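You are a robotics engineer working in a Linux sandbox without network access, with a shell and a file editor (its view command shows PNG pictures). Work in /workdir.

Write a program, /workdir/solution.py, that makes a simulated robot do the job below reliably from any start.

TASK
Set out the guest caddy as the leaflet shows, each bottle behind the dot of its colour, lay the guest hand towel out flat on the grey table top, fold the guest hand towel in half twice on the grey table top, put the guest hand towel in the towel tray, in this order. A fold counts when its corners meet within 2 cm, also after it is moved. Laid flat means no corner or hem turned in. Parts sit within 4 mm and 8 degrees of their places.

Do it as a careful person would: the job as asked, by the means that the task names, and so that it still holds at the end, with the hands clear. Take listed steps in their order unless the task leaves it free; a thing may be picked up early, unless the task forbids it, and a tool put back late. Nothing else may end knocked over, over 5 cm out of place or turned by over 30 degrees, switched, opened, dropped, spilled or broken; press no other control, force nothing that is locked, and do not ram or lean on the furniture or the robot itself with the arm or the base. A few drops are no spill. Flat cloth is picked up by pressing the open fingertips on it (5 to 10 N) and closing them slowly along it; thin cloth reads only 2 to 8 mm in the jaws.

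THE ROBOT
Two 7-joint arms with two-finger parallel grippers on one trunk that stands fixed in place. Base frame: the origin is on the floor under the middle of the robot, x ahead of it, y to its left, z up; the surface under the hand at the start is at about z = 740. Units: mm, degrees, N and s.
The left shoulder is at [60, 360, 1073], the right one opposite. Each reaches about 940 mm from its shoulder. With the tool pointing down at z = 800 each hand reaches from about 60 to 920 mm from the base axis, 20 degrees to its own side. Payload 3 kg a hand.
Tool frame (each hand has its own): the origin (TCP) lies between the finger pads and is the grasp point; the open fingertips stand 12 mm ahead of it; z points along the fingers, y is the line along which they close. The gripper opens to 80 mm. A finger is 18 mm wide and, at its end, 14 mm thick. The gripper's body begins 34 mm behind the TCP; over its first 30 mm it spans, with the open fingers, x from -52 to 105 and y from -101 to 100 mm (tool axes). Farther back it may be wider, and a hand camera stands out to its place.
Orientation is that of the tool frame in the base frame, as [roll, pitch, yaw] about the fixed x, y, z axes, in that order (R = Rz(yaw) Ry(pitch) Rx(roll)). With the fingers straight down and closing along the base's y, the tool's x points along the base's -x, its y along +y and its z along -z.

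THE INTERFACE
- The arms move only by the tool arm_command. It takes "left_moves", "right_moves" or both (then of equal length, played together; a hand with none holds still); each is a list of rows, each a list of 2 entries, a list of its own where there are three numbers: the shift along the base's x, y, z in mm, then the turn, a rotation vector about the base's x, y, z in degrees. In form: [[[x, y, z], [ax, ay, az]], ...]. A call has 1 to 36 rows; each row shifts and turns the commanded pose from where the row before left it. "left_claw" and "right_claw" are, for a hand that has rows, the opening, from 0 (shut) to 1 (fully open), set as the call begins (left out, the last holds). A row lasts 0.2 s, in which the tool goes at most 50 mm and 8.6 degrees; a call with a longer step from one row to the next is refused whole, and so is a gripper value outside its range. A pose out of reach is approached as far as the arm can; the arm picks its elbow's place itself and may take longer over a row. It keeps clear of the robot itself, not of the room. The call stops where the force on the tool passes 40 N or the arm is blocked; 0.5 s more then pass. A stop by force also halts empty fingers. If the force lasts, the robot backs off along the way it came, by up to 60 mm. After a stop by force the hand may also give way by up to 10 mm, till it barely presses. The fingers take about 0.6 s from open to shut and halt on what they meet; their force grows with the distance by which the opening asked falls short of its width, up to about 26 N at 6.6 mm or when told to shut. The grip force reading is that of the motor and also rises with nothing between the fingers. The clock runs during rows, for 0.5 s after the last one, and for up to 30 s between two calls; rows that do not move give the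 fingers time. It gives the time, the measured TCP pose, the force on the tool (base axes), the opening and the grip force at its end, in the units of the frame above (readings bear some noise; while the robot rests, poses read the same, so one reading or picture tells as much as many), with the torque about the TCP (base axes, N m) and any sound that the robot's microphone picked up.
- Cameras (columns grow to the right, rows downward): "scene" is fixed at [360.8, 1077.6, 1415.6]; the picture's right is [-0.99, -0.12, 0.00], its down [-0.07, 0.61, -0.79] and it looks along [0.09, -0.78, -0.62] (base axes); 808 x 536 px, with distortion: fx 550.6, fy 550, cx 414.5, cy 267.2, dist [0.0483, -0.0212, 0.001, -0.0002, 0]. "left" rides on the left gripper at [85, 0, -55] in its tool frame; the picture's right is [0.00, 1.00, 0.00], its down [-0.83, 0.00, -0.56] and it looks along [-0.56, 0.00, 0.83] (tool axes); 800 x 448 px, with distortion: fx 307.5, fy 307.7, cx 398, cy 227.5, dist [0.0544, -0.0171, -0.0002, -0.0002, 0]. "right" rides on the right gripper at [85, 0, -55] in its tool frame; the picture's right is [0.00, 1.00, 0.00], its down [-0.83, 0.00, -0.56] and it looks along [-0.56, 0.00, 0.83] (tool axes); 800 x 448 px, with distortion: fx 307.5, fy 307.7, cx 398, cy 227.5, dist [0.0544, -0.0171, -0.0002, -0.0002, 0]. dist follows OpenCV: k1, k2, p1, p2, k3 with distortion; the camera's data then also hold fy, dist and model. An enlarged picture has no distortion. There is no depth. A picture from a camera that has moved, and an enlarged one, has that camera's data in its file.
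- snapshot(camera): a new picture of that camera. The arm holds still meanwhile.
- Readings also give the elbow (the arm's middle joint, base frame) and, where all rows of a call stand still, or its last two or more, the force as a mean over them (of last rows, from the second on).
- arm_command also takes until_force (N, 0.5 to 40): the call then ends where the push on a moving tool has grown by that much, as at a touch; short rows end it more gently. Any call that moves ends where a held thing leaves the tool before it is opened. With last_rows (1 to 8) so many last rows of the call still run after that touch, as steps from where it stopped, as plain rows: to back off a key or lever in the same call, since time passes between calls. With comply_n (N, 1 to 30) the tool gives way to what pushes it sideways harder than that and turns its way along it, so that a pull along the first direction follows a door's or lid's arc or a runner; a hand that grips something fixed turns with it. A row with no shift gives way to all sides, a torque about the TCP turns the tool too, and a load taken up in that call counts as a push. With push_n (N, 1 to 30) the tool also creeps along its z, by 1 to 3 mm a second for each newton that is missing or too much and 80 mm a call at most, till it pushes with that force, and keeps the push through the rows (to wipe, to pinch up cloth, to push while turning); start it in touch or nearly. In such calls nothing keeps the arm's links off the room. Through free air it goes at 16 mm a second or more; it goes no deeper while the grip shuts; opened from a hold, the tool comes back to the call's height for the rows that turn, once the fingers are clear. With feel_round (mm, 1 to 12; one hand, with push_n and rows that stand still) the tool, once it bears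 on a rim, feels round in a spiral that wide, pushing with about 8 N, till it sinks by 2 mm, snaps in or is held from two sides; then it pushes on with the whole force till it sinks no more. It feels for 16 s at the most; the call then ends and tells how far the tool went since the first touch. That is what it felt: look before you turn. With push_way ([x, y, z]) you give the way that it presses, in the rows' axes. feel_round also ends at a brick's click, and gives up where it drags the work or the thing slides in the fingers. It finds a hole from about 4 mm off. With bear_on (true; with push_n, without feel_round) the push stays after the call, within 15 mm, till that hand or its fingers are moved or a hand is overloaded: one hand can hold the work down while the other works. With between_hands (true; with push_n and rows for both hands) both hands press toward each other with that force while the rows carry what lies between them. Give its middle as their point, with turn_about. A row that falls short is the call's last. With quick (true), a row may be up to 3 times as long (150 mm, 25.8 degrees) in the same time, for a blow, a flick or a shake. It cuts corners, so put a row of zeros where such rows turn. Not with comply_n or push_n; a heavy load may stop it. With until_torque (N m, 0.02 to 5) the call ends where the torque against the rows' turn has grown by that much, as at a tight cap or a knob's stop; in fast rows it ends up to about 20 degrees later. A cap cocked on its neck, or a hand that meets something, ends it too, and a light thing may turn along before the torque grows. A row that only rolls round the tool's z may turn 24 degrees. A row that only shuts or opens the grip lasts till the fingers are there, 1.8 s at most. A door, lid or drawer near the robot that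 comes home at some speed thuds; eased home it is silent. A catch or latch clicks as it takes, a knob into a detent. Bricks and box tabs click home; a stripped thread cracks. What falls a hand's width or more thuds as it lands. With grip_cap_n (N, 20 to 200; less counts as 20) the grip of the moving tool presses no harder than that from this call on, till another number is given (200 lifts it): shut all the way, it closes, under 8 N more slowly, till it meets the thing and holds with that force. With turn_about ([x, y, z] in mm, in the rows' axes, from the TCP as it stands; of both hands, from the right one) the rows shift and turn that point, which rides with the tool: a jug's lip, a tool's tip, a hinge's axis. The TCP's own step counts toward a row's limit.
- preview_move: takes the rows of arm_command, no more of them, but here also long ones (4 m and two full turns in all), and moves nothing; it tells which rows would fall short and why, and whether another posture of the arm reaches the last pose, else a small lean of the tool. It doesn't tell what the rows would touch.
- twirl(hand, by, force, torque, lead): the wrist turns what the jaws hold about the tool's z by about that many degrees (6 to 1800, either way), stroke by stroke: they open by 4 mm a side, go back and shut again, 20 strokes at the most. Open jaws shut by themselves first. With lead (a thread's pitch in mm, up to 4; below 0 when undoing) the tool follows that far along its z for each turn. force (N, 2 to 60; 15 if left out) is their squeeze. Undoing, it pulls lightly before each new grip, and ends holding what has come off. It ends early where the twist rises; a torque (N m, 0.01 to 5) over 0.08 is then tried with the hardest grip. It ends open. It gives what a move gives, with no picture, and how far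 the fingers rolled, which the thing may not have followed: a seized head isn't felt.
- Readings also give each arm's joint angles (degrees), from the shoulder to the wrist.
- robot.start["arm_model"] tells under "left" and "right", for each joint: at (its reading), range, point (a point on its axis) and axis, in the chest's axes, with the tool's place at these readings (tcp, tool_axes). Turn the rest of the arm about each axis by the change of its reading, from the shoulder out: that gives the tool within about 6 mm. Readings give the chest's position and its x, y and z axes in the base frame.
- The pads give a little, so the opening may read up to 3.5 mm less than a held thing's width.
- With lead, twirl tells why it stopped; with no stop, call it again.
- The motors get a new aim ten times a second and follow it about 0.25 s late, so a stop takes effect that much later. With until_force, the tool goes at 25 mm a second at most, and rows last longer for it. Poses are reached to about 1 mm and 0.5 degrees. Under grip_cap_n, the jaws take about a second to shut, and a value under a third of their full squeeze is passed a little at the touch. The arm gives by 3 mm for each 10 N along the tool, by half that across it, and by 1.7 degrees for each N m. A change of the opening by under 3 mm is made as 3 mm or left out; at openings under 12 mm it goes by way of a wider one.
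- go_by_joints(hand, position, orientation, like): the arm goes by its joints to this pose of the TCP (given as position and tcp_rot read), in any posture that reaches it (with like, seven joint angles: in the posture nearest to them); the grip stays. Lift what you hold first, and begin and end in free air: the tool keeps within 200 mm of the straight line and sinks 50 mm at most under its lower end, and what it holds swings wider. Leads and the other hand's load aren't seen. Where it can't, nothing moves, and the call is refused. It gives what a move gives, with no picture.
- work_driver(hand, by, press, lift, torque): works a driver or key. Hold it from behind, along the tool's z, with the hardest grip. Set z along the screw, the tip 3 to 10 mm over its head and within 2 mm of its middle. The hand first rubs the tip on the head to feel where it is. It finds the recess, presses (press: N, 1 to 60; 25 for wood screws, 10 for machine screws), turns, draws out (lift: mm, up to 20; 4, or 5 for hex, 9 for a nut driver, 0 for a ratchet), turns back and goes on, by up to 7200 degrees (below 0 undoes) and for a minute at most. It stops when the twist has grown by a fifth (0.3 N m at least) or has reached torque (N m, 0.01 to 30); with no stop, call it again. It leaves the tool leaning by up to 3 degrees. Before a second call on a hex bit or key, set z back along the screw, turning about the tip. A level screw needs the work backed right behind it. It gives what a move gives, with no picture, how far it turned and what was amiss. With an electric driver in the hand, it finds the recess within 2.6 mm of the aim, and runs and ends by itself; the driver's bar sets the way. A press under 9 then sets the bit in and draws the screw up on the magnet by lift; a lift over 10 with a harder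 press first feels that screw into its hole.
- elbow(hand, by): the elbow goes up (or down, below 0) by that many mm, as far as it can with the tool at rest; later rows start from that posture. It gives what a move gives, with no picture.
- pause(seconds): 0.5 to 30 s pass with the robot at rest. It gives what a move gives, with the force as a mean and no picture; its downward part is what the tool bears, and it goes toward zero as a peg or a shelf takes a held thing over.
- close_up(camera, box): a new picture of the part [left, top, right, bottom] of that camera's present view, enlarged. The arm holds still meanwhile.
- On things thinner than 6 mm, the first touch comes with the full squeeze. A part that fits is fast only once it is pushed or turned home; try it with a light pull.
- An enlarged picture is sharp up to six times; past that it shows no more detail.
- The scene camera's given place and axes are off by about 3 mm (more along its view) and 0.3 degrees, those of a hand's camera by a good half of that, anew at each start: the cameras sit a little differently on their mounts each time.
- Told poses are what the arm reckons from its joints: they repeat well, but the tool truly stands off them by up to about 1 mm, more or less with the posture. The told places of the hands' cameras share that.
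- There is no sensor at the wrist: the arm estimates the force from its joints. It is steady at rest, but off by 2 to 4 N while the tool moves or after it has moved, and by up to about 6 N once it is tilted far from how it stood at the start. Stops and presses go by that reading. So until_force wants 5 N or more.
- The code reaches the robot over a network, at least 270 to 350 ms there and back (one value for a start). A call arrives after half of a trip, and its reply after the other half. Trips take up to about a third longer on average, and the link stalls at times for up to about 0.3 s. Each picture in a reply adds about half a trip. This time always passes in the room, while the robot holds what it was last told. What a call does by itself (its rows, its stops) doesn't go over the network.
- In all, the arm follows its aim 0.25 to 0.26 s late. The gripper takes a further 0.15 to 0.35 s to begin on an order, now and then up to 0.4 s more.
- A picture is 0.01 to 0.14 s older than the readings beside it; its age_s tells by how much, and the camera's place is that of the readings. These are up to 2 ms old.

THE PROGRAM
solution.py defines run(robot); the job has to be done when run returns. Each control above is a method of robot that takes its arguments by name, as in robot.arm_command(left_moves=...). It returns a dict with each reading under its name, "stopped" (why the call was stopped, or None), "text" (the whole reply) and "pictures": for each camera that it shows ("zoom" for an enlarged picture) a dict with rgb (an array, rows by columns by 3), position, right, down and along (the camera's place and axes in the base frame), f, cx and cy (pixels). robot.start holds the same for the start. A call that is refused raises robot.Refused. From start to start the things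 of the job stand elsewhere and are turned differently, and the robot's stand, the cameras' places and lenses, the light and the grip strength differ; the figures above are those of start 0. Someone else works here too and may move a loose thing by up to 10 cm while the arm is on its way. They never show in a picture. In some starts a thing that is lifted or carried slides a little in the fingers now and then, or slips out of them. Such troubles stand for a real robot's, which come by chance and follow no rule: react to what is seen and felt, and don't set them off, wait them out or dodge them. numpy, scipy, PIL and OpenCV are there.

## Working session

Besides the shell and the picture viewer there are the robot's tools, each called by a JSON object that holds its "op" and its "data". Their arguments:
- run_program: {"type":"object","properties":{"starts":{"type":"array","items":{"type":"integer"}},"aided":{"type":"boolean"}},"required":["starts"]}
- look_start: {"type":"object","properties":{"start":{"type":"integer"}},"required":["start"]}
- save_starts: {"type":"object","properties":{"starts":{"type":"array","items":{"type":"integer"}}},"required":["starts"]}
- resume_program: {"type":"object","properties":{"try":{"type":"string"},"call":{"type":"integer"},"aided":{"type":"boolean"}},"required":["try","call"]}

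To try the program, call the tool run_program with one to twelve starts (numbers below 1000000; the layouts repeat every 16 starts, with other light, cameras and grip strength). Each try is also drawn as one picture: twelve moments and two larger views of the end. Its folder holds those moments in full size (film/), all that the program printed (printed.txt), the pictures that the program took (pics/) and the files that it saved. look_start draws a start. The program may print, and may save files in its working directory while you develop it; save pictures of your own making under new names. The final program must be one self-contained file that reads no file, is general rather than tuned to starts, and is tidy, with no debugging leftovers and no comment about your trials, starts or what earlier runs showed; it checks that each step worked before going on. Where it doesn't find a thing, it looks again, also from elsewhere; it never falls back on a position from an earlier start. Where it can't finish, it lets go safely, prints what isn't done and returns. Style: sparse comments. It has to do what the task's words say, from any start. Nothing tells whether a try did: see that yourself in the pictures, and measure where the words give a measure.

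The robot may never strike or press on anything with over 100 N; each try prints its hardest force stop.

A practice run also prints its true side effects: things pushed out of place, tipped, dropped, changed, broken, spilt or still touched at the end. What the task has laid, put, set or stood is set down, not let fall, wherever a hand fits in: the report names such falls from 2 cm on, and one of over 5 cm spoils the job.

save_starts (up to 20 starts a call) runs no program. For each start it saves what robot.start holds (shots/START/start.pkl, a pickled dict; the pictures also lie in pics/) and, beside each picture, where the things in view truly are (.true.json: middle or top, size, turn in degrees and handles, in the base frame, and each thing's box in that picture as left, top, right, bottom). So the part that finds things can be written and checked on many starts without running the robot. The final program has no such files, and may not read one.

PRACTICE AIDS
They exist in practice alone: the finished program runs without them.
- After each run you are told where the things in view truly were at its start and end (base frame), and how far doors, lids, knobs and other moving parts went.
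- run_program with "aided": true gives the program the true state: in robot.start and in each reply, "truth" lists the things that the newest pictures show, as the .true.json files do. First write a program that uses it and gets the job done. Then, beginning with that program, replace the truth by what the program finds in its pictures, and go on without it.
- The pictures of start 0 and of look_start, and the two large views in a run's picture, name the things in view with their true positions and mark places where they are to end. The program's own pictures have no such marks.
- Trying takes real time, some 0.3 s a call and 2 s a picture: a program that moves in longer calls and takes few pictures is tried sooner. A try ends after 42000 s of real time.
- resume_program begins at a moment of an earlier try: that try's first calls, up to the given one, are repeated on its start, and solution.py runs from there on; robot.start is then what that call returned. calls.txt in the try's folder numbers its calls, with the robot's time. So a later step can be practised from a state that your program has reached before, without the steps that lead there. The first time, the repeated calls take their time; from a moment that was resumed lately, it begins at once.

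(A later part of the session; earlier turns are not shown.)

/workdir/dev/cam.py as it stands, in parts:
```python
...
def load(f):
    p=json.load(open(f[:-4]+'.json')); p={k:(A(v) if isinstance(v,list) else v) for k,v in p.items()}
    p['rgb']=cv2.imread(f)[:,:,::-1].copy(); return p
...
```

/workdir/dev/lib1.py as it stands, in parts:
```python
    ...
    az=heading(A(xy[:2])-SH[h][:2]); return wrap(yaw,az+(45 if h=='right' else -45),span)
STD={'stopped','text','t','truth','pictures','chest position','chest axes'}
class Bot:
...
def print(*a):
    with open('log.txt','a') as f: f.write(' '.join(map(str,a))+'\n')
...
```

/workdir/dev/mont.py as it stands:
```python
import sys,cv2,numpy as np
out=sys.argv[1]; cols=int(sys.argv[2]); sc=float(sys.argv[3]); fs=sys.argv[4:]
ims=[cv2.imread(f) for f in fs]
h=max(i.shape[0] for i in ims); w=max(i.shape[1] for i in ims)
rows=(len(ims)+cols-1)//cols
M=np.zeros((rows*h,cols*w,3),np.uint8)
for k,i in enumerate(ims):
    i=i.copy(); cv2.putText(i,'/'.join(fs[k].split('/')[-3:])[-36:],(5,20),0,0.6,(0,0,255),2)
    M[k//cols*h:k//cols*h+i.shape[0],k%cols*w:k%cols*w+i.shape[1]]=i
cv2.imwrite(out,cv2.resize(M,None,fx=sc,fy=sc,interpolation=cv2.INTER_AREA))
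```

```bash
cd /workdir; for d in runs/007*; do echo "== $d"; grep -v "^ left\|^ right\|^start\|^dragged\|NOTE" $d/log.txt | tail -n +2| cut -c1-190 | sed "s/'//g"; done
```

```text
== runs/007_start11
PINCH left {gap: 60, inset: 36, force: 6, mode: cap, across: 0} z 756.1 755.3 -> 5.2 19.9 [0.4, -2.0, 5.9]
up 237 35.8 ([[713, -132, 767], [707, 152, 814], [698, 126, 1151], [715, -170, 1151]], 0.13, 1166.0)
  SHORT 45.8 5 {left: (array([388., 105., 860., -45.,  -0.,  -0.]), array([392., 102., 861., -46.,  -0.,   0.]), [26.8, 2.6, 10.8, 153.6, -0.8, 23.7, -7.1]), right: (array([ 388., -156.,
end 324 48.6 ([[718, -136, 743], [696, 143, 763], [362, 130, 747], [367, -157, 749]], 0.8, 766.0)
  STOP 54.6 stopped in row 22 (left hand): the force on the tool passed its limit at 76 N (the readings are from after the stop); the commanded pose is now the me
  SHORT 54.6 26 {left: (array([ 685.,  122.,  787., -132.,    1.,   -1.]), array([ 679.,  124.,  761., -132.,    0.,    0.]), [4.2, 46.2, 18.6, 96.6, -21.9, 41.5, -97.5])}
  STOP 57.2 stopped in row 1 (left hand): the force on the tool passed its limit at 40 N (the readings are from after the stop); the commanded pose is now the mea
PINCH left {gap: 45, inset: 26, force: 10, mode: cap, across: 0} z 786.7 786.7 -> 40.2 0.6 [0.5, 0.7, 2.4]
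lifted 351 58.4 ([[718, -136, 743], [693, 136, 769], [362, 130, 747], [367, -157, 749]], 0.8, 769.0)
released 375 63.2 ([[718, -136, 743], [694, 147, 758], [362, 130, 747], [367, -157, 749]], 0.81, 766.0)
  STOP 71.1 stopped in row 1 (left hand): the force on the tool passed its limit at 40 N (the readings are from after the stop); the commanded pose is now the mea
PINCH left {gap: 60, inset: 26, force: 10, mode: plain, across: 0} z 755.4 752.2 -> 6.6 4.2 [-0.5, 0.6, 2.6]
lifted 418 72.3 ([[718, -136, 743], [694, 147, 758], [370, 119, 800], [363, -150, 748]], 0.79, 813.0)
released 447 77.0 ([[718, -136, 743], [694, 147, 758], [360, 129, 756], [363, -151, 748]], 0.81, 767.0)
PINCH right {gap: 80, inset: 36, force: 6, mode: cap, across: 0} z 758.8 755.8 -> 4.5 19.6 [-1.8, -1.7, 6.7]
lifted 531 93.2 ([[709, -127, 795], [701, 145, 744], [361, 130, 755], [363, -151, 748]], 0.78, 795.0)
released 559 98.2 ([[720, -137, 751], [701, 146, 744], [361, 130, 755], [363, -151, 748]], 0.8, 767.0)
PINCH right {gap: 45, inset: 26, force: 10, mode: step, across: 0} z 756.0 756.0 -> 0.0 11.4 [0.6, -1.0, 9.8]
  STOP 115.3 stopped in row 2 (right hand): the held thing left the tool; the commanded pose is now the measured one
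lifted 652 115.3 ([[720, -137, 751], [701, 146, 744], [353, 126, 743], [361, -157, 747]], 0.82, 769.0)
  STOP 122.8 stopped in row 1 (right hand): the force on the tool passed its limit at 82 N (the readings are from after the stop); the commanded pose is now the me
PINCH right {gap: 80, inset: 18, force: 10, mode: cap, across: 0} z 756.0 752.4 -> 3.8 36.3 [-0.9, -0.4, 3.8]
lifted 701 124.1 ([[720, -137, 751], [701, 146, 744], [353, 126, 743], [369, -144, 800]], 0.79, 808.0)
released 753 133.2 ([[720, -137, 751], [701, 146, 744], [353, 126, 743], [363, -160, 743]], 0.82, 771.0)
== runs/007_start22
PINCH left {gap: 80, inset: 18, force: 6, mode: step, across: 0} z 757.9 758.6 -> 6.5 23.0 [1.2, -3.3, 6.6]
up 244 38.2 ([[684, -116, 792], [740, 162, 805], [710, 167, 1157], [714, -129, 1152]], 0.15, 1161.0)
  SHORT 43.5 7 {left: (array([443., 143., 766., -45.,  -0.,   0.]), array([438., 143., 760., -45.,   0.,   0.]), [28.7, 22.5, 0.5, 146.6, -2.1, 10.6, -13.8]), right: (array([ 440., -114.
  SHORT 48.4 14 {left: (array([438., 147., 860., -45.,   0.,   0.]), array([447., 140., 868., -46.,  -1.,   0.]), [27.5, 5.1, 1.8, 150.0, -0.9, 25.3, -14.6]), right: (array([ 438., -119.
end 328 51.2 ([[671, -113, 743], [689, 176, 743], [415, 172, 743], [418, -110, 751]], 0.75, 777.0)
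PINCH left {gap: 45, inset: 36, force: 6, mode: cap, across: 0} z 758.4 757.6 -> 0.0 2.6 [3.3, 0.0, 5.9]
lifted 408 66.8 ([[681, -100, 743], [676, 190, 743], [413, 171, 743], [418, -111, 751]], 0.74, 775.0)
PINCH left {gap: 45, inset: 18, force: 6, mode: cap, across: 0} z 758.9 758.6 -> 4.7 22.8 [0.5, 0.8, 6.9]
lifted 474 75.7 ([[691, -88, 743], [662, 203, 749], [412, 172, 743], [418, -111, 751]], 0.71, 803.0)
released 536 85.4 ([[691, -88, 743], [672, 197, 743], [412, 172, 743], [418, -111, 751]], 0.74, 774.0)
PINCH left {gap: 60, inset: 36, force: 6, mode: cap, across: 0} z 757.0 755.5 -> 5.2 21.4 [1.5, 0.7, 6.2]
lifted 604 96.9 ([[691, -88, 743], [672, 198, 743], [412, 162, 803], [398, -93, 751]], 0.73, 806.0)
released 631 101.8 ([[691, -88, 743], [672, 198, 743], [409, 174, 764], [398, -93, 751]], 0.74, 772.0)
PINCH right {gap: 80, inset: 36, force: 6, mode: step, across: 0} z 759.8 759.1 -> 4.7 8.4 [0.7, 1.2, 5.7]
lifted 749 121.7 ([[658, -113, 747], [683, 180, 743], [408, 174, 763], [398, -93, 751]], 0.7, 803.0)
released 782 126.5 ([[664, -110, 743], [683, 180, 743], [408, 174, 763], [398, -93, 751]], 0.72, 772.0)
PINCH right {gap: 80, inset: 18, force: 10, mode: cap, across: 0} z 756.0 752.3 -> 4.4 22.1 [0.0, -3.7, 11.5]
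lifted 841 139.2 ([[663, -110, 743], [683, 180, 743], [391, 174, 756], [410, -81, 792]], 0.74, 804.0)
released 866 144.0 ([[663, -110, 743], [683, 180, 743], [391, 174, 756], [398, -102, 743]], 0.77, 769.0)
== runs/007_start25
PINCH left {gap: 45, inset: 26, force: 6, mode: cap, across: 0} z 757.0 756.2 -> 0.0 10.7 [-0.9, -0.3, 5.7]
PINCH left {gap: 45, inset: 36, force: 6, mode: cap, across: 0} z 758.5 756.8 -> 2.9 22.1 [-1.2, 0.3, 6.2]
up 271 45.1 ([[732, -105, 747], [748, 182, 789], [684, 150, 1149], [717, -119, 1160]], 0.12, 1160.0)
end 340 57.0 ([[746, -107, 744], [724, 186, 743], [339, 127, 743], [382, -153, 754]], 0.91, 772.0)
PINCH left {gap: 80, inset: 36, force: 10, mode: cap, across: 0} z 755.9 755.6 -> 5.1 22.8 [-0.2, -0.6, 10.6]
  SHORT 72.0 6 {left: (array([ 694.,  151.,  795., -128.,   -0.,   -0.]), array([ 695.,  150.,  801., -128.,    0.,    0.]), [3.1, 44.4, 16.8, 97.6, -18.1, 41.2, -99.3])}
lifted 420 72.0 ([[771, -74, 744], [715, 170, 806], [343, 135, 743], [381, -153, 753]], 0.88, 810.0)
released 449 76.7 ([[770, -75, 745], [722, 189, 774], [343, 135, 743], [381, -153, 753]], 0.9, 774.0)
PINCH left {gap: 45, inset: 26, force: 10, mode: cap, across: 0} z 758.4 755.8 -> 4.6 22.8 [-1.0, 1.7, 10.8]
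lifted 507 87.8 ([[770, -75, 744], [729, 199, 743], [349, 129, 797], [371, -144, 753]], 0.9, 797.0)
released 532 92.5 ([[770, -75, 744], [729, 199, 743], [338, 134, 756], [371, -145, 753]], 0.92, 760.0)
PINCH right {gap: 80, inset: 26, force: 6, mode: step, across: 0} z 755.2 754.5 -> 4.2 42.6 [-1.7, -1.2, 5.7]
lifted 616 110.7 ([[756, -64, 809], [730, 202, 743], [335, 132, 749], [392, -157, 752]], 0.9, 811.0)
released 645 115.4 ([[768, -70, 766], [730, 202, 743], [334, 132, 749], [392, -157, 753]], 0.91, 770.0)
PINCH right {gap: 60, inset: 18, force: 6, mode: plain, across: 0} z 759.2 756.1 -> 0.0 31.3 [-0.4, 0.2, 4.7]
lifted 679 124.1 ([[768, -69, 767], [730, 202, 743], [334, 132, 749], [392, -158, 749]], 0.91, 770.0)
PINCH right {gap: 60, inset: 36, force: 6, mode: step, across: 0} z 759.3 756.1 -> 4.6 4.6 [-0.6, 1.1, 5.9]
lifted 777 139.8 ([[774, -75, 757], [730, 202, 743], [329, 116, 746], [386, -140, 784]], 0.91, 787.0)
released 797 144.8 ([[774, -75, 757], [730, 202, 743], [329, 117, 747], [386, -161, 749]], 0.93, 759.0)
== runs/007_start27
PINCH left {gap: 80, inset: 26, force: 6, mode: cap, across: 0} z 757.8 755.7 -> 5.0 19.5 [-3.7, -2.4, 6.4]
up 233 36.0 ([[698, -158, 789], [760, 120, 803], [715, 119, 1168], [713, -170, 1153]], 0.13, 1168.0)
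  SHORT 46.2 9 {left: (array([388., 106., 860., -45.,   0.,   1.]), array([393.,  98., 863., -46.,  -0.,   0.]), [29.2, 2.6, 8.5, 153.6, -2.4, 23.9, -5.0]), right: (array([ 389., -156., 
end 318 49.7 ([[670, -159, 743], [681, 128, 743], [370, 117, 764], [370, -157, 751]], 0.75, 770.0)
  STOP 55.7 stopped in row 22 (left hand): the force on the tool passed its limit at 58 N (the readings are from after the stop); the commanded pose is now the me
  SHORT 55.7 26 {left: (array([ 668.,  116.,  787., -135.,   -0.,   -1.]), array([ 668.,  115.,  761., -135.,    0.,    0.]), [3.6, 44.4, 19.7, 100.2, -21.8, 39.9, -100.0])}
PINCH left {gap: 80, inset: 18, force: 10, mode: step, across: 0} z 786.3 787.1 -> 0.0 19.1 [0.6, 0.2, 9.6]
  SHORT 62.8 6 {left: (array([ 659.,  109.,  795., -135.,   -0.,   -0.]), array([ 661.,  108.,  801., -135.,    0.,    0.]), [3.7, 42.6, 20.3, 102.3, -21.6, 39.3, -99.1])}
lifted 359 62.8 ([[670, -159, 743], [685, 116, 743], [370, 117, 764], [370, -157, 751]], 0.74, 770.0)
PINCH left {gap: 80, inset: 36, force: 6, mode: step, across: 0} z 757.6 755.7 -> 6.8 7.2 [-0.3, -1.4, 6.0]
lifted 468 77.9 ([[684, -134, 743], [668, 119, 809], [373, 124, 748], [370, -157, 751]], 0.73, 809.0)
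released 503 83.1 ([[684, -134, 743], [687, 123, 773], [373, 124, 748], [369, -157, 751]], 0.75, 777.0)
PINCH left {gap: 80, inset: 26, force: 6, mode: cap, across: 0} z 756.9 752.3 -> 4.7 23.2 [-1.1, 1.4, 6.7]
lifted 563 94.3 ([[684, -134, 743], [683, 124, 774], [385, 113, 808], [357, -145, 750]], 0.73, 811.0)
released 595 99.3 ([[684, -134, 743], [683, 124, 774], [367, 115, 754], [357, -145, 750]], 0.75, 774.0)
PINCH right {gap: 45, inset: 26, force: 6, mode: cap, across: 0} z 760.3 758.2 -> 0.0 7.7 [1.2, 0.7, 6.5]
lifted 694 118.6 ([[673, -146, 743], [685, 124, 769], [367, 115, 755], [357, -145, 750]], 0.75, 769.0)
PINCH right {gap: 80, inset: 36, force: 10, mode: step, across: 0} z 759.4 758.5 -> 7.9 5.9 [0.6, -0.3, 10.0]
  SHORT 133.6 6 {right: (array([ 649., -102.,  795.,  136.,    0.,    0.]), array([ 651., -102.,  801.,  136.,    0.,    0.]), [2.0, 42.4, 22.8, 104.0, -24.9, 38.5, -96.7])}
lifted 794 133.6 ([[705, -142, 785], [710, 102, 743], [369, 123, 763], [370, -159, 751]], 0.72, 807.0)
  SHORT 135.2 6 {right: (array([ 660., -108.,  766.,  136.,    0.,   -0.]), array([ 658., -109.,  761.,  136.,    0.,    0.]), [2.4, 46.7, 21.3, 101.2, -26.1, 36.6, -97.1])}
released 828 138.6 ([[717, -151, 743], [709, 105, 745], [371, 125, 761], [369, -158, 751]], 0.76, 770.0)
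PINCH right {gap: 60, inset: 18, force: 10, mode: cap, across: 0} z 755.1 754.8 -> 4.3 24.2 [1.6, 0.9, 6.2]
lifted 878 149.5 ([[717, -151, 743], [709, 105, 745], [364, 123, 743], [376, -152, 787]], 0.76, 796.0)
released 903 154.5 ([[717, -151, 743], [709, 105, 745], [365, 124, 743], [361, -160, 744]], 0.78, 770.0)
== runs/007_start38
PINCH left {gap: 80, inset: 18, force: 6, mode: cap, across: 0} z 758.3 755.8 -> 0.0 0.3 [-1.5, 0.7, 5.7]
PINCH left {gap: 45, inset: 36, force: 6, mode: cap, across: 0} z 758.2 757.2 -> 4.4 22.2 [-0.6, 0.2, 5.9]
up 321 49.5 ([[743, -104, 766], [758, 174, 805], [697, 157, 1141], [716, -124, 1163]], 0.1, 1163.0)
end 389 61.2 ([[737, -110, 743], [701, 184, 743], [403, 159, 743], [420, -126, 754]], 0.74, 766.0)
PINCH left {gap: 80, inset: 18, force: 10, mode: cap, across: 0} z 753.2 752.2 -> 4.7 21.1 [-3.7, 0.8, 10.0]
  SHORT 75.6 6 {left: (array([ 682.,  162.,  795., -129.,    0.,   -0.]), array([ 683.,  162.,  801., -129.,    0.,    0.]), [2.9, 41.9, 15.7, 102.1, -16.9, 38.4, -100.8])}
lifted 462 75.6 ([[746, -93, 743], [693, 176, 787], [402, 159, 743], [420, -126, 754]], 0.71, 793.0)
released 494 80.8 ([[746, -93, 743], [702, 189, 743], [402, 159, 743], [420, -126, 754]], 0.74, 765.0)
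PINCH left {gap: 45, inset: 18, force: 10, mode: step, across: 0} z 756.1 755.2 -> 4.2 38.4 [-1.6, -0.6, 11.3]
lifted 592 97.8 ([[746, -93, 743], [697, 194, 743], [408, 153, 794], [415, -121, 752]], 0.73, 795.0)
released 620 102.8 ([[746, -93, 743], [697, 194, 743], [400, 163, 753], [415, -121, 753]], 0.74, 765.0)
PINCH right {gap: 45, inset: 18, force: 10, mode: plain, across: 0} z 755.8 755.3 -> 3.9 41.6 [-3.5, -0.1, 10.0]
lifted 677 116.9 ([[737, -87, 792], [703, 188, 743], [400, 163, 752], [416, -122, 753]], 0.73, 793.0)
released 700 121.7 ([[749, -94, 755], [703, 188, 743], [400, 163, 752], [416, -122, 753]], 0.75, 765.0)
PINCH right {gap: 45, inset: 18, force: 10, mode: cap, across: 0} z 757.8 755.2 -> 4.4 21.3 [-2.1, -2.2, 9.9]
lifted 757 133.4 ([[748, -99, 747], [703, 188, 743], [393, 159, 745], [422, -116, 797]], 0.74, 797.0)
released 782 138.8 ([[748, -99, 747], [703, 188, 743], [393, 158, 746], [410, -128, 748]], 0.76, 765.0)
== runs/007_start43
PINCH left {gap: 45, inset: 18, force: 10, mode: step, across: 0} z 756.5 754.6 -> 4.6 24.1 [-3.5, -2.4, 10.8]
  SHORT 33.9 5 {left: (array([473.,  86., 810., -55.,   0.,  -0.]), array([474.,  84., 815., -55.,  -0.,  -0.]), [28.0, 20.3, 5.0, 137.4, -4.2, 22.8, -18.1]), right: (array([ 427., -161.
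up 250 37.6 ([[773, -146, 772], [714, 130, 794], [715, 118, 1159], [717, -162, 1164]], 0.13, 1164.0)
end 322 49.7 ([[751, -154, 743], [714, 140, 743], [365, 113, 749], [373, -171, 753]], 0.87, 772.0)
  STOP 55.4 stopped in row 21 (left hand): the force on the tool passed its limit at 43 N (the readings are from after the stop); the commanded pose is now the me
  SHORT 55.4 25 {left: (array([ 702.,  124.,  786., -129.,   -0.,   -1.]), array([ 703.,  126.,  761., -129.,    0.,    0.]), [6.1, 47.9, 16.1, 92.5, -17.7, 42.9, -99.1])}
PINCH left {gap: 60, inset: 18, force: 10, mode: plain, across: 0} z 786.1 786.9 -> 0.0 18.7 [-1.8, 0.8, 8.9]
  SHORT 60.1 6 {left: (array([ 694.,  118.,  795., -129.,   -0.,    0.]), array([ 696.,  118.,  801., -129.,    0.,    0.]), [6.1, 45.8, 16.5, 95.2, -17.6, 41.5, -97.8])}
lifted 353 60.1 ([[751, -154, 743], [722, 128, 743], [365, 113, 749], [373, -171, 753]], 0.86, 772.0)
  STOP 62.1 stopped in row 3 (left hand): the force on the tool passed its limit at 71 N (the readings are from after the stop); the commanded pose is now the mea
  SHORT 62.1 26 {left: (array([ 692.,  112.,  787., -129.,   -0.,   -0.]), array([ 691.,  112.,  761., -129.,    0.,    0.]), [6.9, 47.0, 16.3, 94.4, -18.1, 41.6, -97.4])}
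PINCH left {gap: 60, inset: 36, force: 10, mode: step, across: 0} z 786.7 786.8 -> 0.0 19.0 [0.0, -1.5, 8.7]
  SHORT 69.8 6 {left: (array([ 683.,  106.,  796., -129.,   -0.,   -0.]), array([ 685.,  104.,  801., -129.,    0.,    0.]), [6.9, 45.2, 17.0, 96.3, -17.7, 41.7, -96.7])}
lifted 389 69.8 ([[751, -154, 743], [722, 130, 743], [365, 113, 749], [373, -171, 753]], 0.87, 772.0)
released 407 74.7 ([[751, -154, 743], [722, 134, 743], [365, 113, 749], [373, -171, 753]], 0.87, 772.0)
PINCH left {gap: 45, inset: 36, force: 6, mode: cap, across: 0} z 756.5 756.0 -> 5.0 24.6 [-3.7, 1.5, 8.4]
lifted 465 84.9 ([[751, -154, 743], [722, 135, 743], [366, 93, 799], [362, -158, 752]], 0.84, 802.0)
released 493 89.8 ([[751, -154, 743], [722, 135, 743], [358, 110, 766], [363, -159, 752]], 0.86, 769.0)
PINCH right {gap: 60, inset: 18, force: 10, mode: cap, across: 0} z 754.9 754.5 -> 4.5 23.9 [-1.3, 0.2, 10.3]
  SHORT 104.8 7 {right: (array([ 728., -136.,  794.,  138.,   -0.,    0.]), array([ 730., -135.,  801.,  138.,    0.,    0.]), [-2.8, 52.9, 26.4, 85.9, -28.2, 48.5, -104.5])}
lifted 563 104.8 ([[739, -145, 805], [731, 128, 743], [358, 110, 766], [362, -159, 753]], 0.84, 806.0)
released 590 109.5 ([[753, -151, 766], [731, 128, 743], [358, 110, 766], [362, -159, 753]], 0.86, 767.0)
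PINCH right {gap: 45, inset: 36, force: 10, mode: plain, across: 0} z 756.5 756.0 -> 0.0 13.2 [-1.1, 0.3, 9.9]
lifted 656 122.8 ([[753, -158, 750], [731, 128, 743], [352, 111, 756], [356, -160, 752]], 0.89, 766.0)
PINCH right {gap: 80, inset: 26, force: 10, mode: cap, across: 0} z 754.6 754.6 -> 5.1 19.8 [0.5, 0.1, 7.0]
lifted 711 131.8 ([[739, -170, 743], [731, 128, 743], [347, 110, 744], [368, -150, 794]], 0.87, 806.0)
released 744 137.2 ([[739, -170, 743], [731, 128, 743], [348, 112, 746], [358, -157, 765]], 0.89, 771.0)
== runs/007_start54
PINCH left {gap: 60, inset: 18, force: 10, mode: cap, across: 0} z 756.3 757.2 -> 3.3 17.5 [-1.0, -0.9, 9.9]
  SHORT 29.4 6 {left: (array([469., 123., 812., -44.,   0.,  -0.]), array([471., 121., 817., -44.,  -0.,  -0.]), [24.5, 17.5, 4.9, 142.0, -3.4, 20.7, -11.2]), right: (array([ 477., -120.
up 212 32.9 ([[731, -108, 765], [725, 182, 798], [701, 151, 1145], [715, -129, 1161]], 0.13, 1161.0)
end 270 44.6 ([[731, -115, 743], [726, 181, 743], [410, 145, 743], [423, -137, 754]], 0.75, 769.0)
PINCH left {gap: 80, inset: 18, force: 10, mode: step, across: 0} z 752.4 752.2 -> 4.0 9.6 [-2.7, 0.7, 8.0]
lifted 385 63.0 ([[734, -108, 743], [711, 165, 803], [410, 144, 743], [423, -137, 754]], 0.73, 803.0)
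released 417 67.6 ([[734, -108, 743], [730, 182, 748], [410, 144, 743], [423, -137, 754]], 0.75, 768.0)
PINCH left {gap: 80, inset: 36, force: 6, mode: step, across: 0} z 757.9 755.4 -> 7.6 15.0 [0.1, 1.0, 4.5]
lifted 518 84.3 ([[734, -108, 743], [730, 182, 747], [413, 127, 790], [415, -120, 752]], 0.71, 810.0)
released 549 88.8 ([[734, -108, 743], [730, 182, 747], [430, 162, 750], [415, -120, 752]], 0.72, 773.0)
PINCH right {gap: 45, inset: 36, force: 6, mode: cap, across: 0} z 757.4 756.7 -> 4.3 17.1 [1.0, -0.9, 6.2]
lifted 620 104.7 ([[728, -100, 795], [738, 173, 745], [430, 163, 750], [416, -122, 752]], 0.69, 795.0)
released 644 109.5 ([[737, -108, 759], [738, 173, 746], [430, 163, 750], [416, -121, 752]], 0.7, 773.0)
PINCH right {gap: 60, inset: 26, force: 6, mode: cap, across: 0} z 758.7 755.5 -> 4.6 17.6 [2.3, -0.9, 5.3]
lifted 702 121.3 ([[737, -108, 757], [738, 173, 746], [397, 145, 743], [419, -107, 803]], 0.72, 803.0)
released 725 126.1 ([[737, -108, 757], [738, 173, 746], [397, 145, 743], [414, -137, 745]], 0.75, 771.0)
== runs/007_start59
PINCH left {gap: 60, inset: 18, force: 6, mode: cap, across: 0} z 756.6 755.2 -> 4.3 20.3 [-0.6, -1.2, 6.2]
up 216 30.8 ([[716, -186, 798], [720, 103, 786], [715, 119, 1156], [712, -170, 1159]], 0.11, 1162.0)
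end 274 43.4 ([[683, -191, 743], [699, 105, 743], [373, 119, 749], [360, -166, 751]], 0.77, 765.0)
PINCH left {gap: 45, inset: 36, force: 10, mode: cap, across: 0} z 756.6 756.1 -> 0.0 3.1 [-0.9, 0.6, 10.1]
  SHORT 59.6 5 {left: (array([ 664.,   73.,  796., -138.,    0.,    0.]), array([ 665.,   74.,  801., -138.,    0.,    0.]), [16.5, 43.1, 9.8, 98.4, -10.6, 39.2, -105.7])}
lifted 365 59.6 ([[694, -175, 743], [709, 107, 743], [373, 120, 747], [360, -166, 751]], 0.77, 765.0)
PINCH left {gap: 80, inset: 18, force: 10, mode: cap, across: 0} z 752.9 752.3 -> 6.5 4.0 [-4.6, 2.1, 10.5]
lifted 446 71.1 ([[695, -174, 743], [691, 99, 792], [373, 120, 747], [360, -166, 751]], 0.74, 806.0)
released 478 75.9 ([[695, -175, 743], [713, 104, 743], [373, 120, 747], [360, -166, 751]], 0.77, 765.0)
PINCH left {gap: 45, inset: 18, force: 10, mode: step, across: 0} z 756.4 754.5 -> 6.8 3.6 [-0.3, 1.3, 9.7]
  SHORT 92.1 5 {left: (array([390., 100., 796., -48.,   0.,   0.]), array([392.,  99., 801., -48.,   0.,   0.]), [38.2, 15.0, 0.0, 151.2, -0.5, 14.0, -8.9])}
lifted 577 92.1 ([[695, -175, 743], [713, 104, 743], [376, 113, 794], [355, -160, 750]], 0.75, 798.0)
released 602 96.8 ([[695, -175, 743], [713, 104, 743], [373, 123, 756], [355, -160, 750]], 0.78, 766.0)
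PINCH right {gap: 80, inset: 36, force: 10, mode: cap, across: 0} z 755.2 754.8 -> 5.4 19.4 [-0.8, -0.9, 10.7]
  SHORT 113.0 7 {right: (array([ 663., -142.,  795.,  132.,   -0.,    0.]), array([ 664., -141.,  801.,  132.,    0.,    0.]), [-2.6, 42.5, 23.7, 104.2, -25.5, 38.9, -96.0])}
lifted 681 113.0 ([[673, -172, 805], [718, 95, 743], [373, 123, 756], [356, -161, 750]], 0.74, 806.0)
released 710 117.9 ([[699, -169, 771], [717, 96, 743], [373, 123, 756], [356, -161, 750]], 0.76, 771.0)
PINCH right {gap: 80, inset: 36, force: 10, mode: step, across: 0} z 755.4 755.2 -> 6.5 7.6 [0.7, 0.5, 9.6]
lifted 810 134.1 ([[704, -164, 769], [717, 96, 743], [360, 106, 744], [364, -149, 806]], 0.73, 806.0)
released 839 138.8 ([[705, -164, 769], [717, 96, 743], [361, 108, 745], [354, -171, 743]], 0.76, 769.0)
== runs/007_start6
PINCH left {gap: 60, inset: 26, force: 10, mode: cap, across: 0} z 756.5 756.3 -> 4.6 21.8 [0.1, -0.9, 10.3]
up 203 33.2 ([[703, -95, 769], [675, 185, 814], [698, 159, 1159], [715, -128, 1158]], 0.12, 1161.0)
end 281 45.1 ([[719, -98, 743], [666, 194, 743], [404, 162, 743], [421, -123, 754]], 0.68, 764.0)
== runs/007_start9
PINCH left {gap: 45, inset: 18, force: 6, mode: step, across: 0} z 756.7 756.0 -> 0.0 2.1 [-2.3, 0.4, 6.0]
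PINCH left {gap: 45, inset: 26, force: 10, mode: plain, across: 0} z 755.9 755.9 -> 3.1 22.7 [-1.9, -1.1, 9.4]
  SHORT 43.8 5 {left: (array([525., 101., 811., -67.,   0.,   0.]), array([526., 100., 816., -67.,  -0.,   0.]), [22.3, 24.0, 6.2, 130.5, -6.2, 25.7, -33.1]), right: (array([ 427., -115.
up 341 47.5 ([[673, -104, 767], [791, 140, 814], [697, 163, 1143], [713, -126, 1156]], 0.15, 1157.0)
end 408 59.5 ([[689, -108, 743], [717, 185, 743], [365, 162, 743], [371, -123, 750]], 0.79, 774.0)
PINCH left {gap: 80, inset: 18, force: 6, mode: plain, across: 0} z 755.3 752.3 -> 5.7 4.7 [-2.7, 1.2, 5.4]
lifted 474 74.3 ([[695, -100, 743], [707, 175, 787], [365, 162, 743], [371, -123, 750]], 0.76, 802.0)
released 503 79.0 ([[695, -101, 743], [740, 175, 743], [365, 162, 743], [371, -124, 750]], 0.79, 768.0)
PINCH left {gap: 45, inset: 26, force: 6, mode: plain, across: 0} z 757.7 755.5 -> 7.3 3.2 [2.0, 0.1, 6.1]
lifted 573 92.2 ([[695, -101, 743], [740, 175, 743], [371, 156, 791], [371, -123, 750]], 0.78, 795.0)
released 595 96.8 ([[695, -101, 743], [740, 175, 743], [361, 162, 745], [371, -123, 750]], 0.8, 768.0)
PINCH right {gap: 80, inset: 36, force: 10, mode: step, across: 0} z 755.4 754.9 -> 6.2 11.1 [-1.4, -0.9, 10.1]
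  SHORT 118.2 7 {right: (array([662., -68., 795., 132.,  -0.,   0.]), array([664., -67., 801., 132.,   0.,   0.]), [5.6, 46.0, 22.6, 96.9, -23.9, 42.2, -92.2])}
lifted 713 118.2 ([[692, -81, 806], [752, 157, 743], [361, 162, 745], [371, -123, 749]], 0.78, 806.0)
released 747 122.8 ([[661, -120, 749], [752, 157, 743], [361, 162, 745], [371, -123, 749]], 0.8, 777.0)
PINCH right {gap: 45, inset: 36, force: 10, mode: cap, across: 0} z 757.4 756.1 -> 0.0 18.1 [0.3, -1.2, 10.2]
  STOP 132.9 stopped in row 2 (right hand): the held thing left the tool; the commanded pose is now the measured one
lifted 795 132.9 ([[662, -122, 750], [752, 157, 743], [350, 155, 743], [370, -128, 750]], 0.81, 776.0)
  STOP 138.0 stopped in row 1 (right hand): the force on the tool passed its limit at 49 N (the readings are from after the stop); the commanded pose is now the me
PINCH right {gap: 80, inset: 18, force: 10, mode: plain, across: 0} z 754.2 752.1 -> 21.8 0.1 [-1.0, 1.4, -2.2]
lifted 824 139.4 ([[662, -122, 750], [752, 157, 743], [350, 155, 743], [384, -110, 807]], 0.77, 807.0)
released 849 144.3 ([[662, -122, 750], [752, 157, 743], [350, 155, 743], [373, -131, 750]], 0.82, 776.0)
```

```bash
cd /workdir; f=""; for s in 11 22 25 38 43 6; do n=$(grep "^end" runs/007_start$s/log.txt | awk '{print $3}'); f="$f $(python3 - <<E
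import glob,json
fs=sorted(glob.glob('runs/007_start$s/pics/*left.png'))
print([f for f in fs if json.load(open(f[:-4]+'.json'))['position'][2]>1150 and abs(json.load(open(f[:-4]+'.json'))['right'][1])>.99 and '000_' not in f][0])
E
)"; done; python3 dev/mont.py dev/a.png 2 0.9 $f; grep -n -A1 -B2 "^[0-9]* 12[2-4]\.\|^[0-9]* 7[01]\." runs/007_start11/calls.txt | head -20
```

```text
28-28 67.4 s arm_command
29-29 68.6 s arm_command
30:30 71.1 s arm_command
31-31 72.3 s arm_command
--
54-54 117.2 s arm_command
55-55 118.4 s arm_command
56:56 122.8 s arm_command
57:57 124.1 s arm_command
58:58 124.4 s snapshot
59-59 125.7 s arm_command
```

View /workdir/dev/a.png

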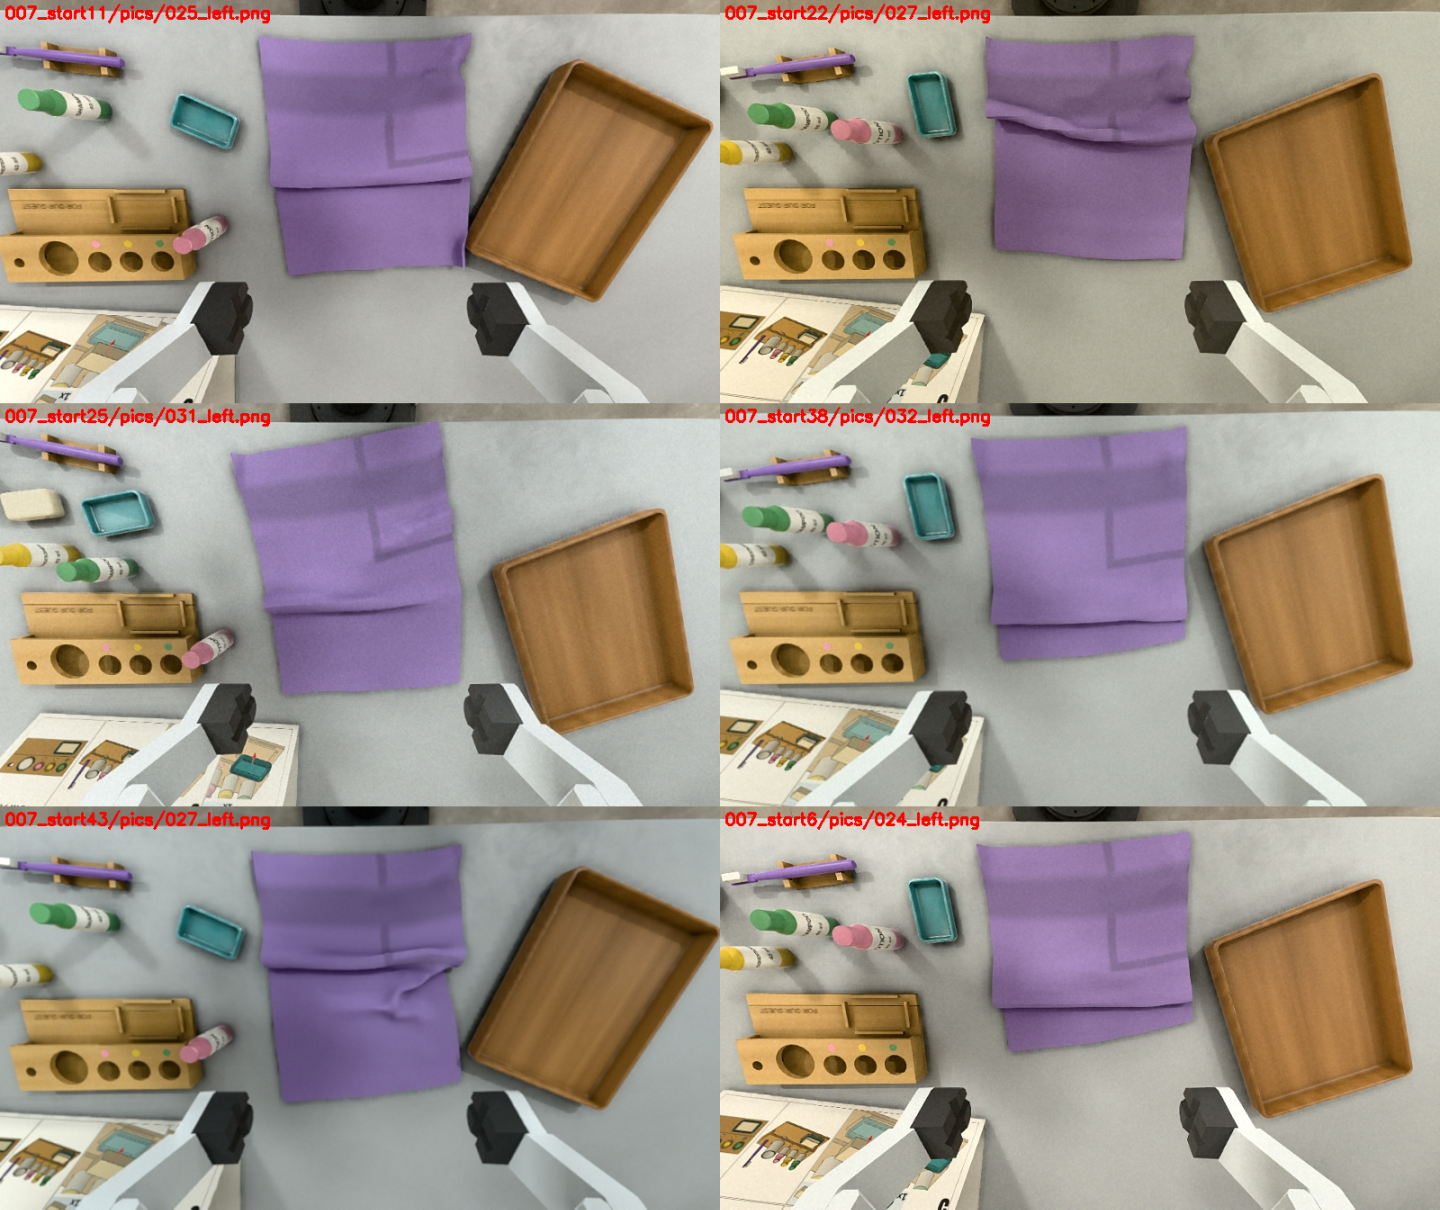

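{"op": "save_starts", "data": {"starts": [16,17,18,19,20,21,22,23,24,25,26,27,28,29,30,31,38,41,43,54]}}

```text
shots/16: start.pkl, pics/000_scene.true.json, pics/000_right.true.json, pics/000_left.true.json
shots/17: start.pkl, pics/000_scene.true.json, pics/000_right.true.json, pics/000_left.true.json
shots/18: start.pkl, pics/000_scene.true.json, pics/000_right.true.json, pics/000_left.true.json
shots/19: start.pkl, pics/000_scene.true.json, pics/000_right.true.json, pics/000_left.true.json
shots/20: start.pkl, pics/000_scene.true.json, pics/000_right.true.json, pics/000_left.true.json
shots/21: start.pkl, pics/000_scene.true.json, pics/000_right.true.json, pics/000_left.true.json
shots/22: start.pkl, pics/000_scene.true.json, pics/000_right.true.json, pics/000_left.true.json
shots/23: start.pkl, pics/000_scene.true.json, pics/000_right.true.json, pics/000_left.true.json
shots/24: start.pkl, pics/000_scene.true.json, pics/000_right.true.json, pics/000_left.true.json
shots/25: start.pkl, pics/000_scene.true.json, pics/000_right.true.json, pics/000_left.true.json
shots/26: start.pkl, pics/000_scene.true.json, pics/000_right.true.json, pics/000_left.true.json
shots/27: start.pkl, pics/000_scene.true.json, pics/000_right.true.json, pics/000_left.true.json
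shots/28: start.pkl, pics/000_scene.true.json, pics/000_right.true.json, pics/000_left.true.json
shots/29: start.pkl, pics/000_scene.true.json, pics/000_right.true.json, pics/000_left.true.json
shots/30: start.pkl, pics/000_scene.true.json, pics/000_right.true.json, pics/000_left.true.json
shots/31: start.pkl, pics/000_scene.true.json, pics/000_right.true.json, pics/000_left.true.json
shots/38: start.pkl, pics/000_scene.true.json, pics/000_right.true.json, pics/000_left.true.json
shots/41: start.pkl, pics/000_scene.true.json, pics/000_right.true.json, pics/000_left.true.json
shots/43: start.pkl, pics/000_scene.true.json, pics/000_right.true.json, pics/000_left.true.json
shots/54: start.pkl, pics/000_scene.true.json, pics/000_right.true.json, pics/000_left.true.json
```

{"op": "save_starts", "data": {"starts": [32,33,34,35,36,37,39,40,42,44,45,46,47,57,59,70,73,75]}}

```text
shots/32: start.pkl, pics/000_scene.true.json, pics/000_right.true.json, pics/000_left.true.json
shots/33: start.pkl, pics/000_scene.true.json, pics/000_right.true.json, pics/000_left.true.json
shots/34: start.pkl, pics/000_scene.true.json, pics/000_right.true.json, pics/000_left.true.json
shots/35: start.pkl, pics/000_scene.true.json, pics/000_right.true.json, pics/000_left.true.json
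shots/36: start.pkl, pics/000_scene.true.json, pics/000_right.true.json, pics/000_left.true.json
shots/37: start.pkl, pics/000_scene.true.json, pics/000_right.true.json, pics/000_left.true.json
shots/39: start.pkl, pics/000_scene.true.json, pics/000_right.true.json, pics/000_left.true.json
shots/40: start.pkl, pics/000_scene.true.json, pics/000_right.true.json, pics/000_left.true.json
shots/42: start.pkl, pics/000_scene.true.json, pics/000_right.true.json, pics/000_left.true.json
shots/44: start.pkl, pics/000_scene.true.json, pics/000_right.true.json, pics/000_left.true.json
shots/45: start.pkl, pics/000_scene.true.json, pics/000_right.true.json, pics/000_left.true.json
shots/46: start.pkl, pics/000_scene.true.json, pics/000_right.true.json, pics/000_left.true.json
shots/47: start.pkl, pics/000_scene.true.json, pics/000_right.true.json, pics/000_left.true.json
shots/57: start.pkl, pics/000_scene.true.json, pics/000_right.true.json, pics/000_left.true.json
shots/59: start.pkl, pics/000_scene.true.json, pics/000_right.true.json, pics/000_left.true.json
shots/70: start.pkl, pics/000_scene.true.json, pics/000_right.true.json, pics/000_left.true.json
shots/73: start.pkl, pics/000_scene.true.json, pics/000_right.true.json, pics/000_left.true.json
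shots/75: start.pkl, pics/000_scene.true.json, pics/000_right.true.json, pics/000_left.true.json
```

```bash
cd /workdir; python3 - <<'E'
import pickle,os,json
sig={}
for s in sorted(map(int,os.listdir('shots'))):
    d=pickle.load(open(f'shots/{s}/start.pkl','rb'))
    sig[s]=[round(float(v),1) for v in list(d['left_position'])+list(d['pictures']['scene']['position'])]
for s in (11,27,43): print(s,sig[s])
print(json.load(open('runs/007_start27/pics/000_scene.json'))['position'])
open('dev/sig.py','w').write('SIG='+repr(sig)+'\ndef start_no(robot):\n    v=np.r_[robot.start["left_position"],robot.start["pictures"]["scene"]["position"]]\n    return min(SIG,key=lambda s:np.abs(v-SIG[s]).sum())\n')
E
python3 dev/mont.py dev/a.png 4 0.5 shots/{16..47}/pics/000_right.png
```

```text
11 [603.5, 109.6, 992.2, 287.1, -1125.8, 1128.8]
27 [556.9, 144.7, 1003.7, 28.9, -758.2, 1606.7]
43 [590.4, 150.7, 1074.9, 98.2, 716.3, 1453.8]
[28.9, -758.2, 1606.7]
```

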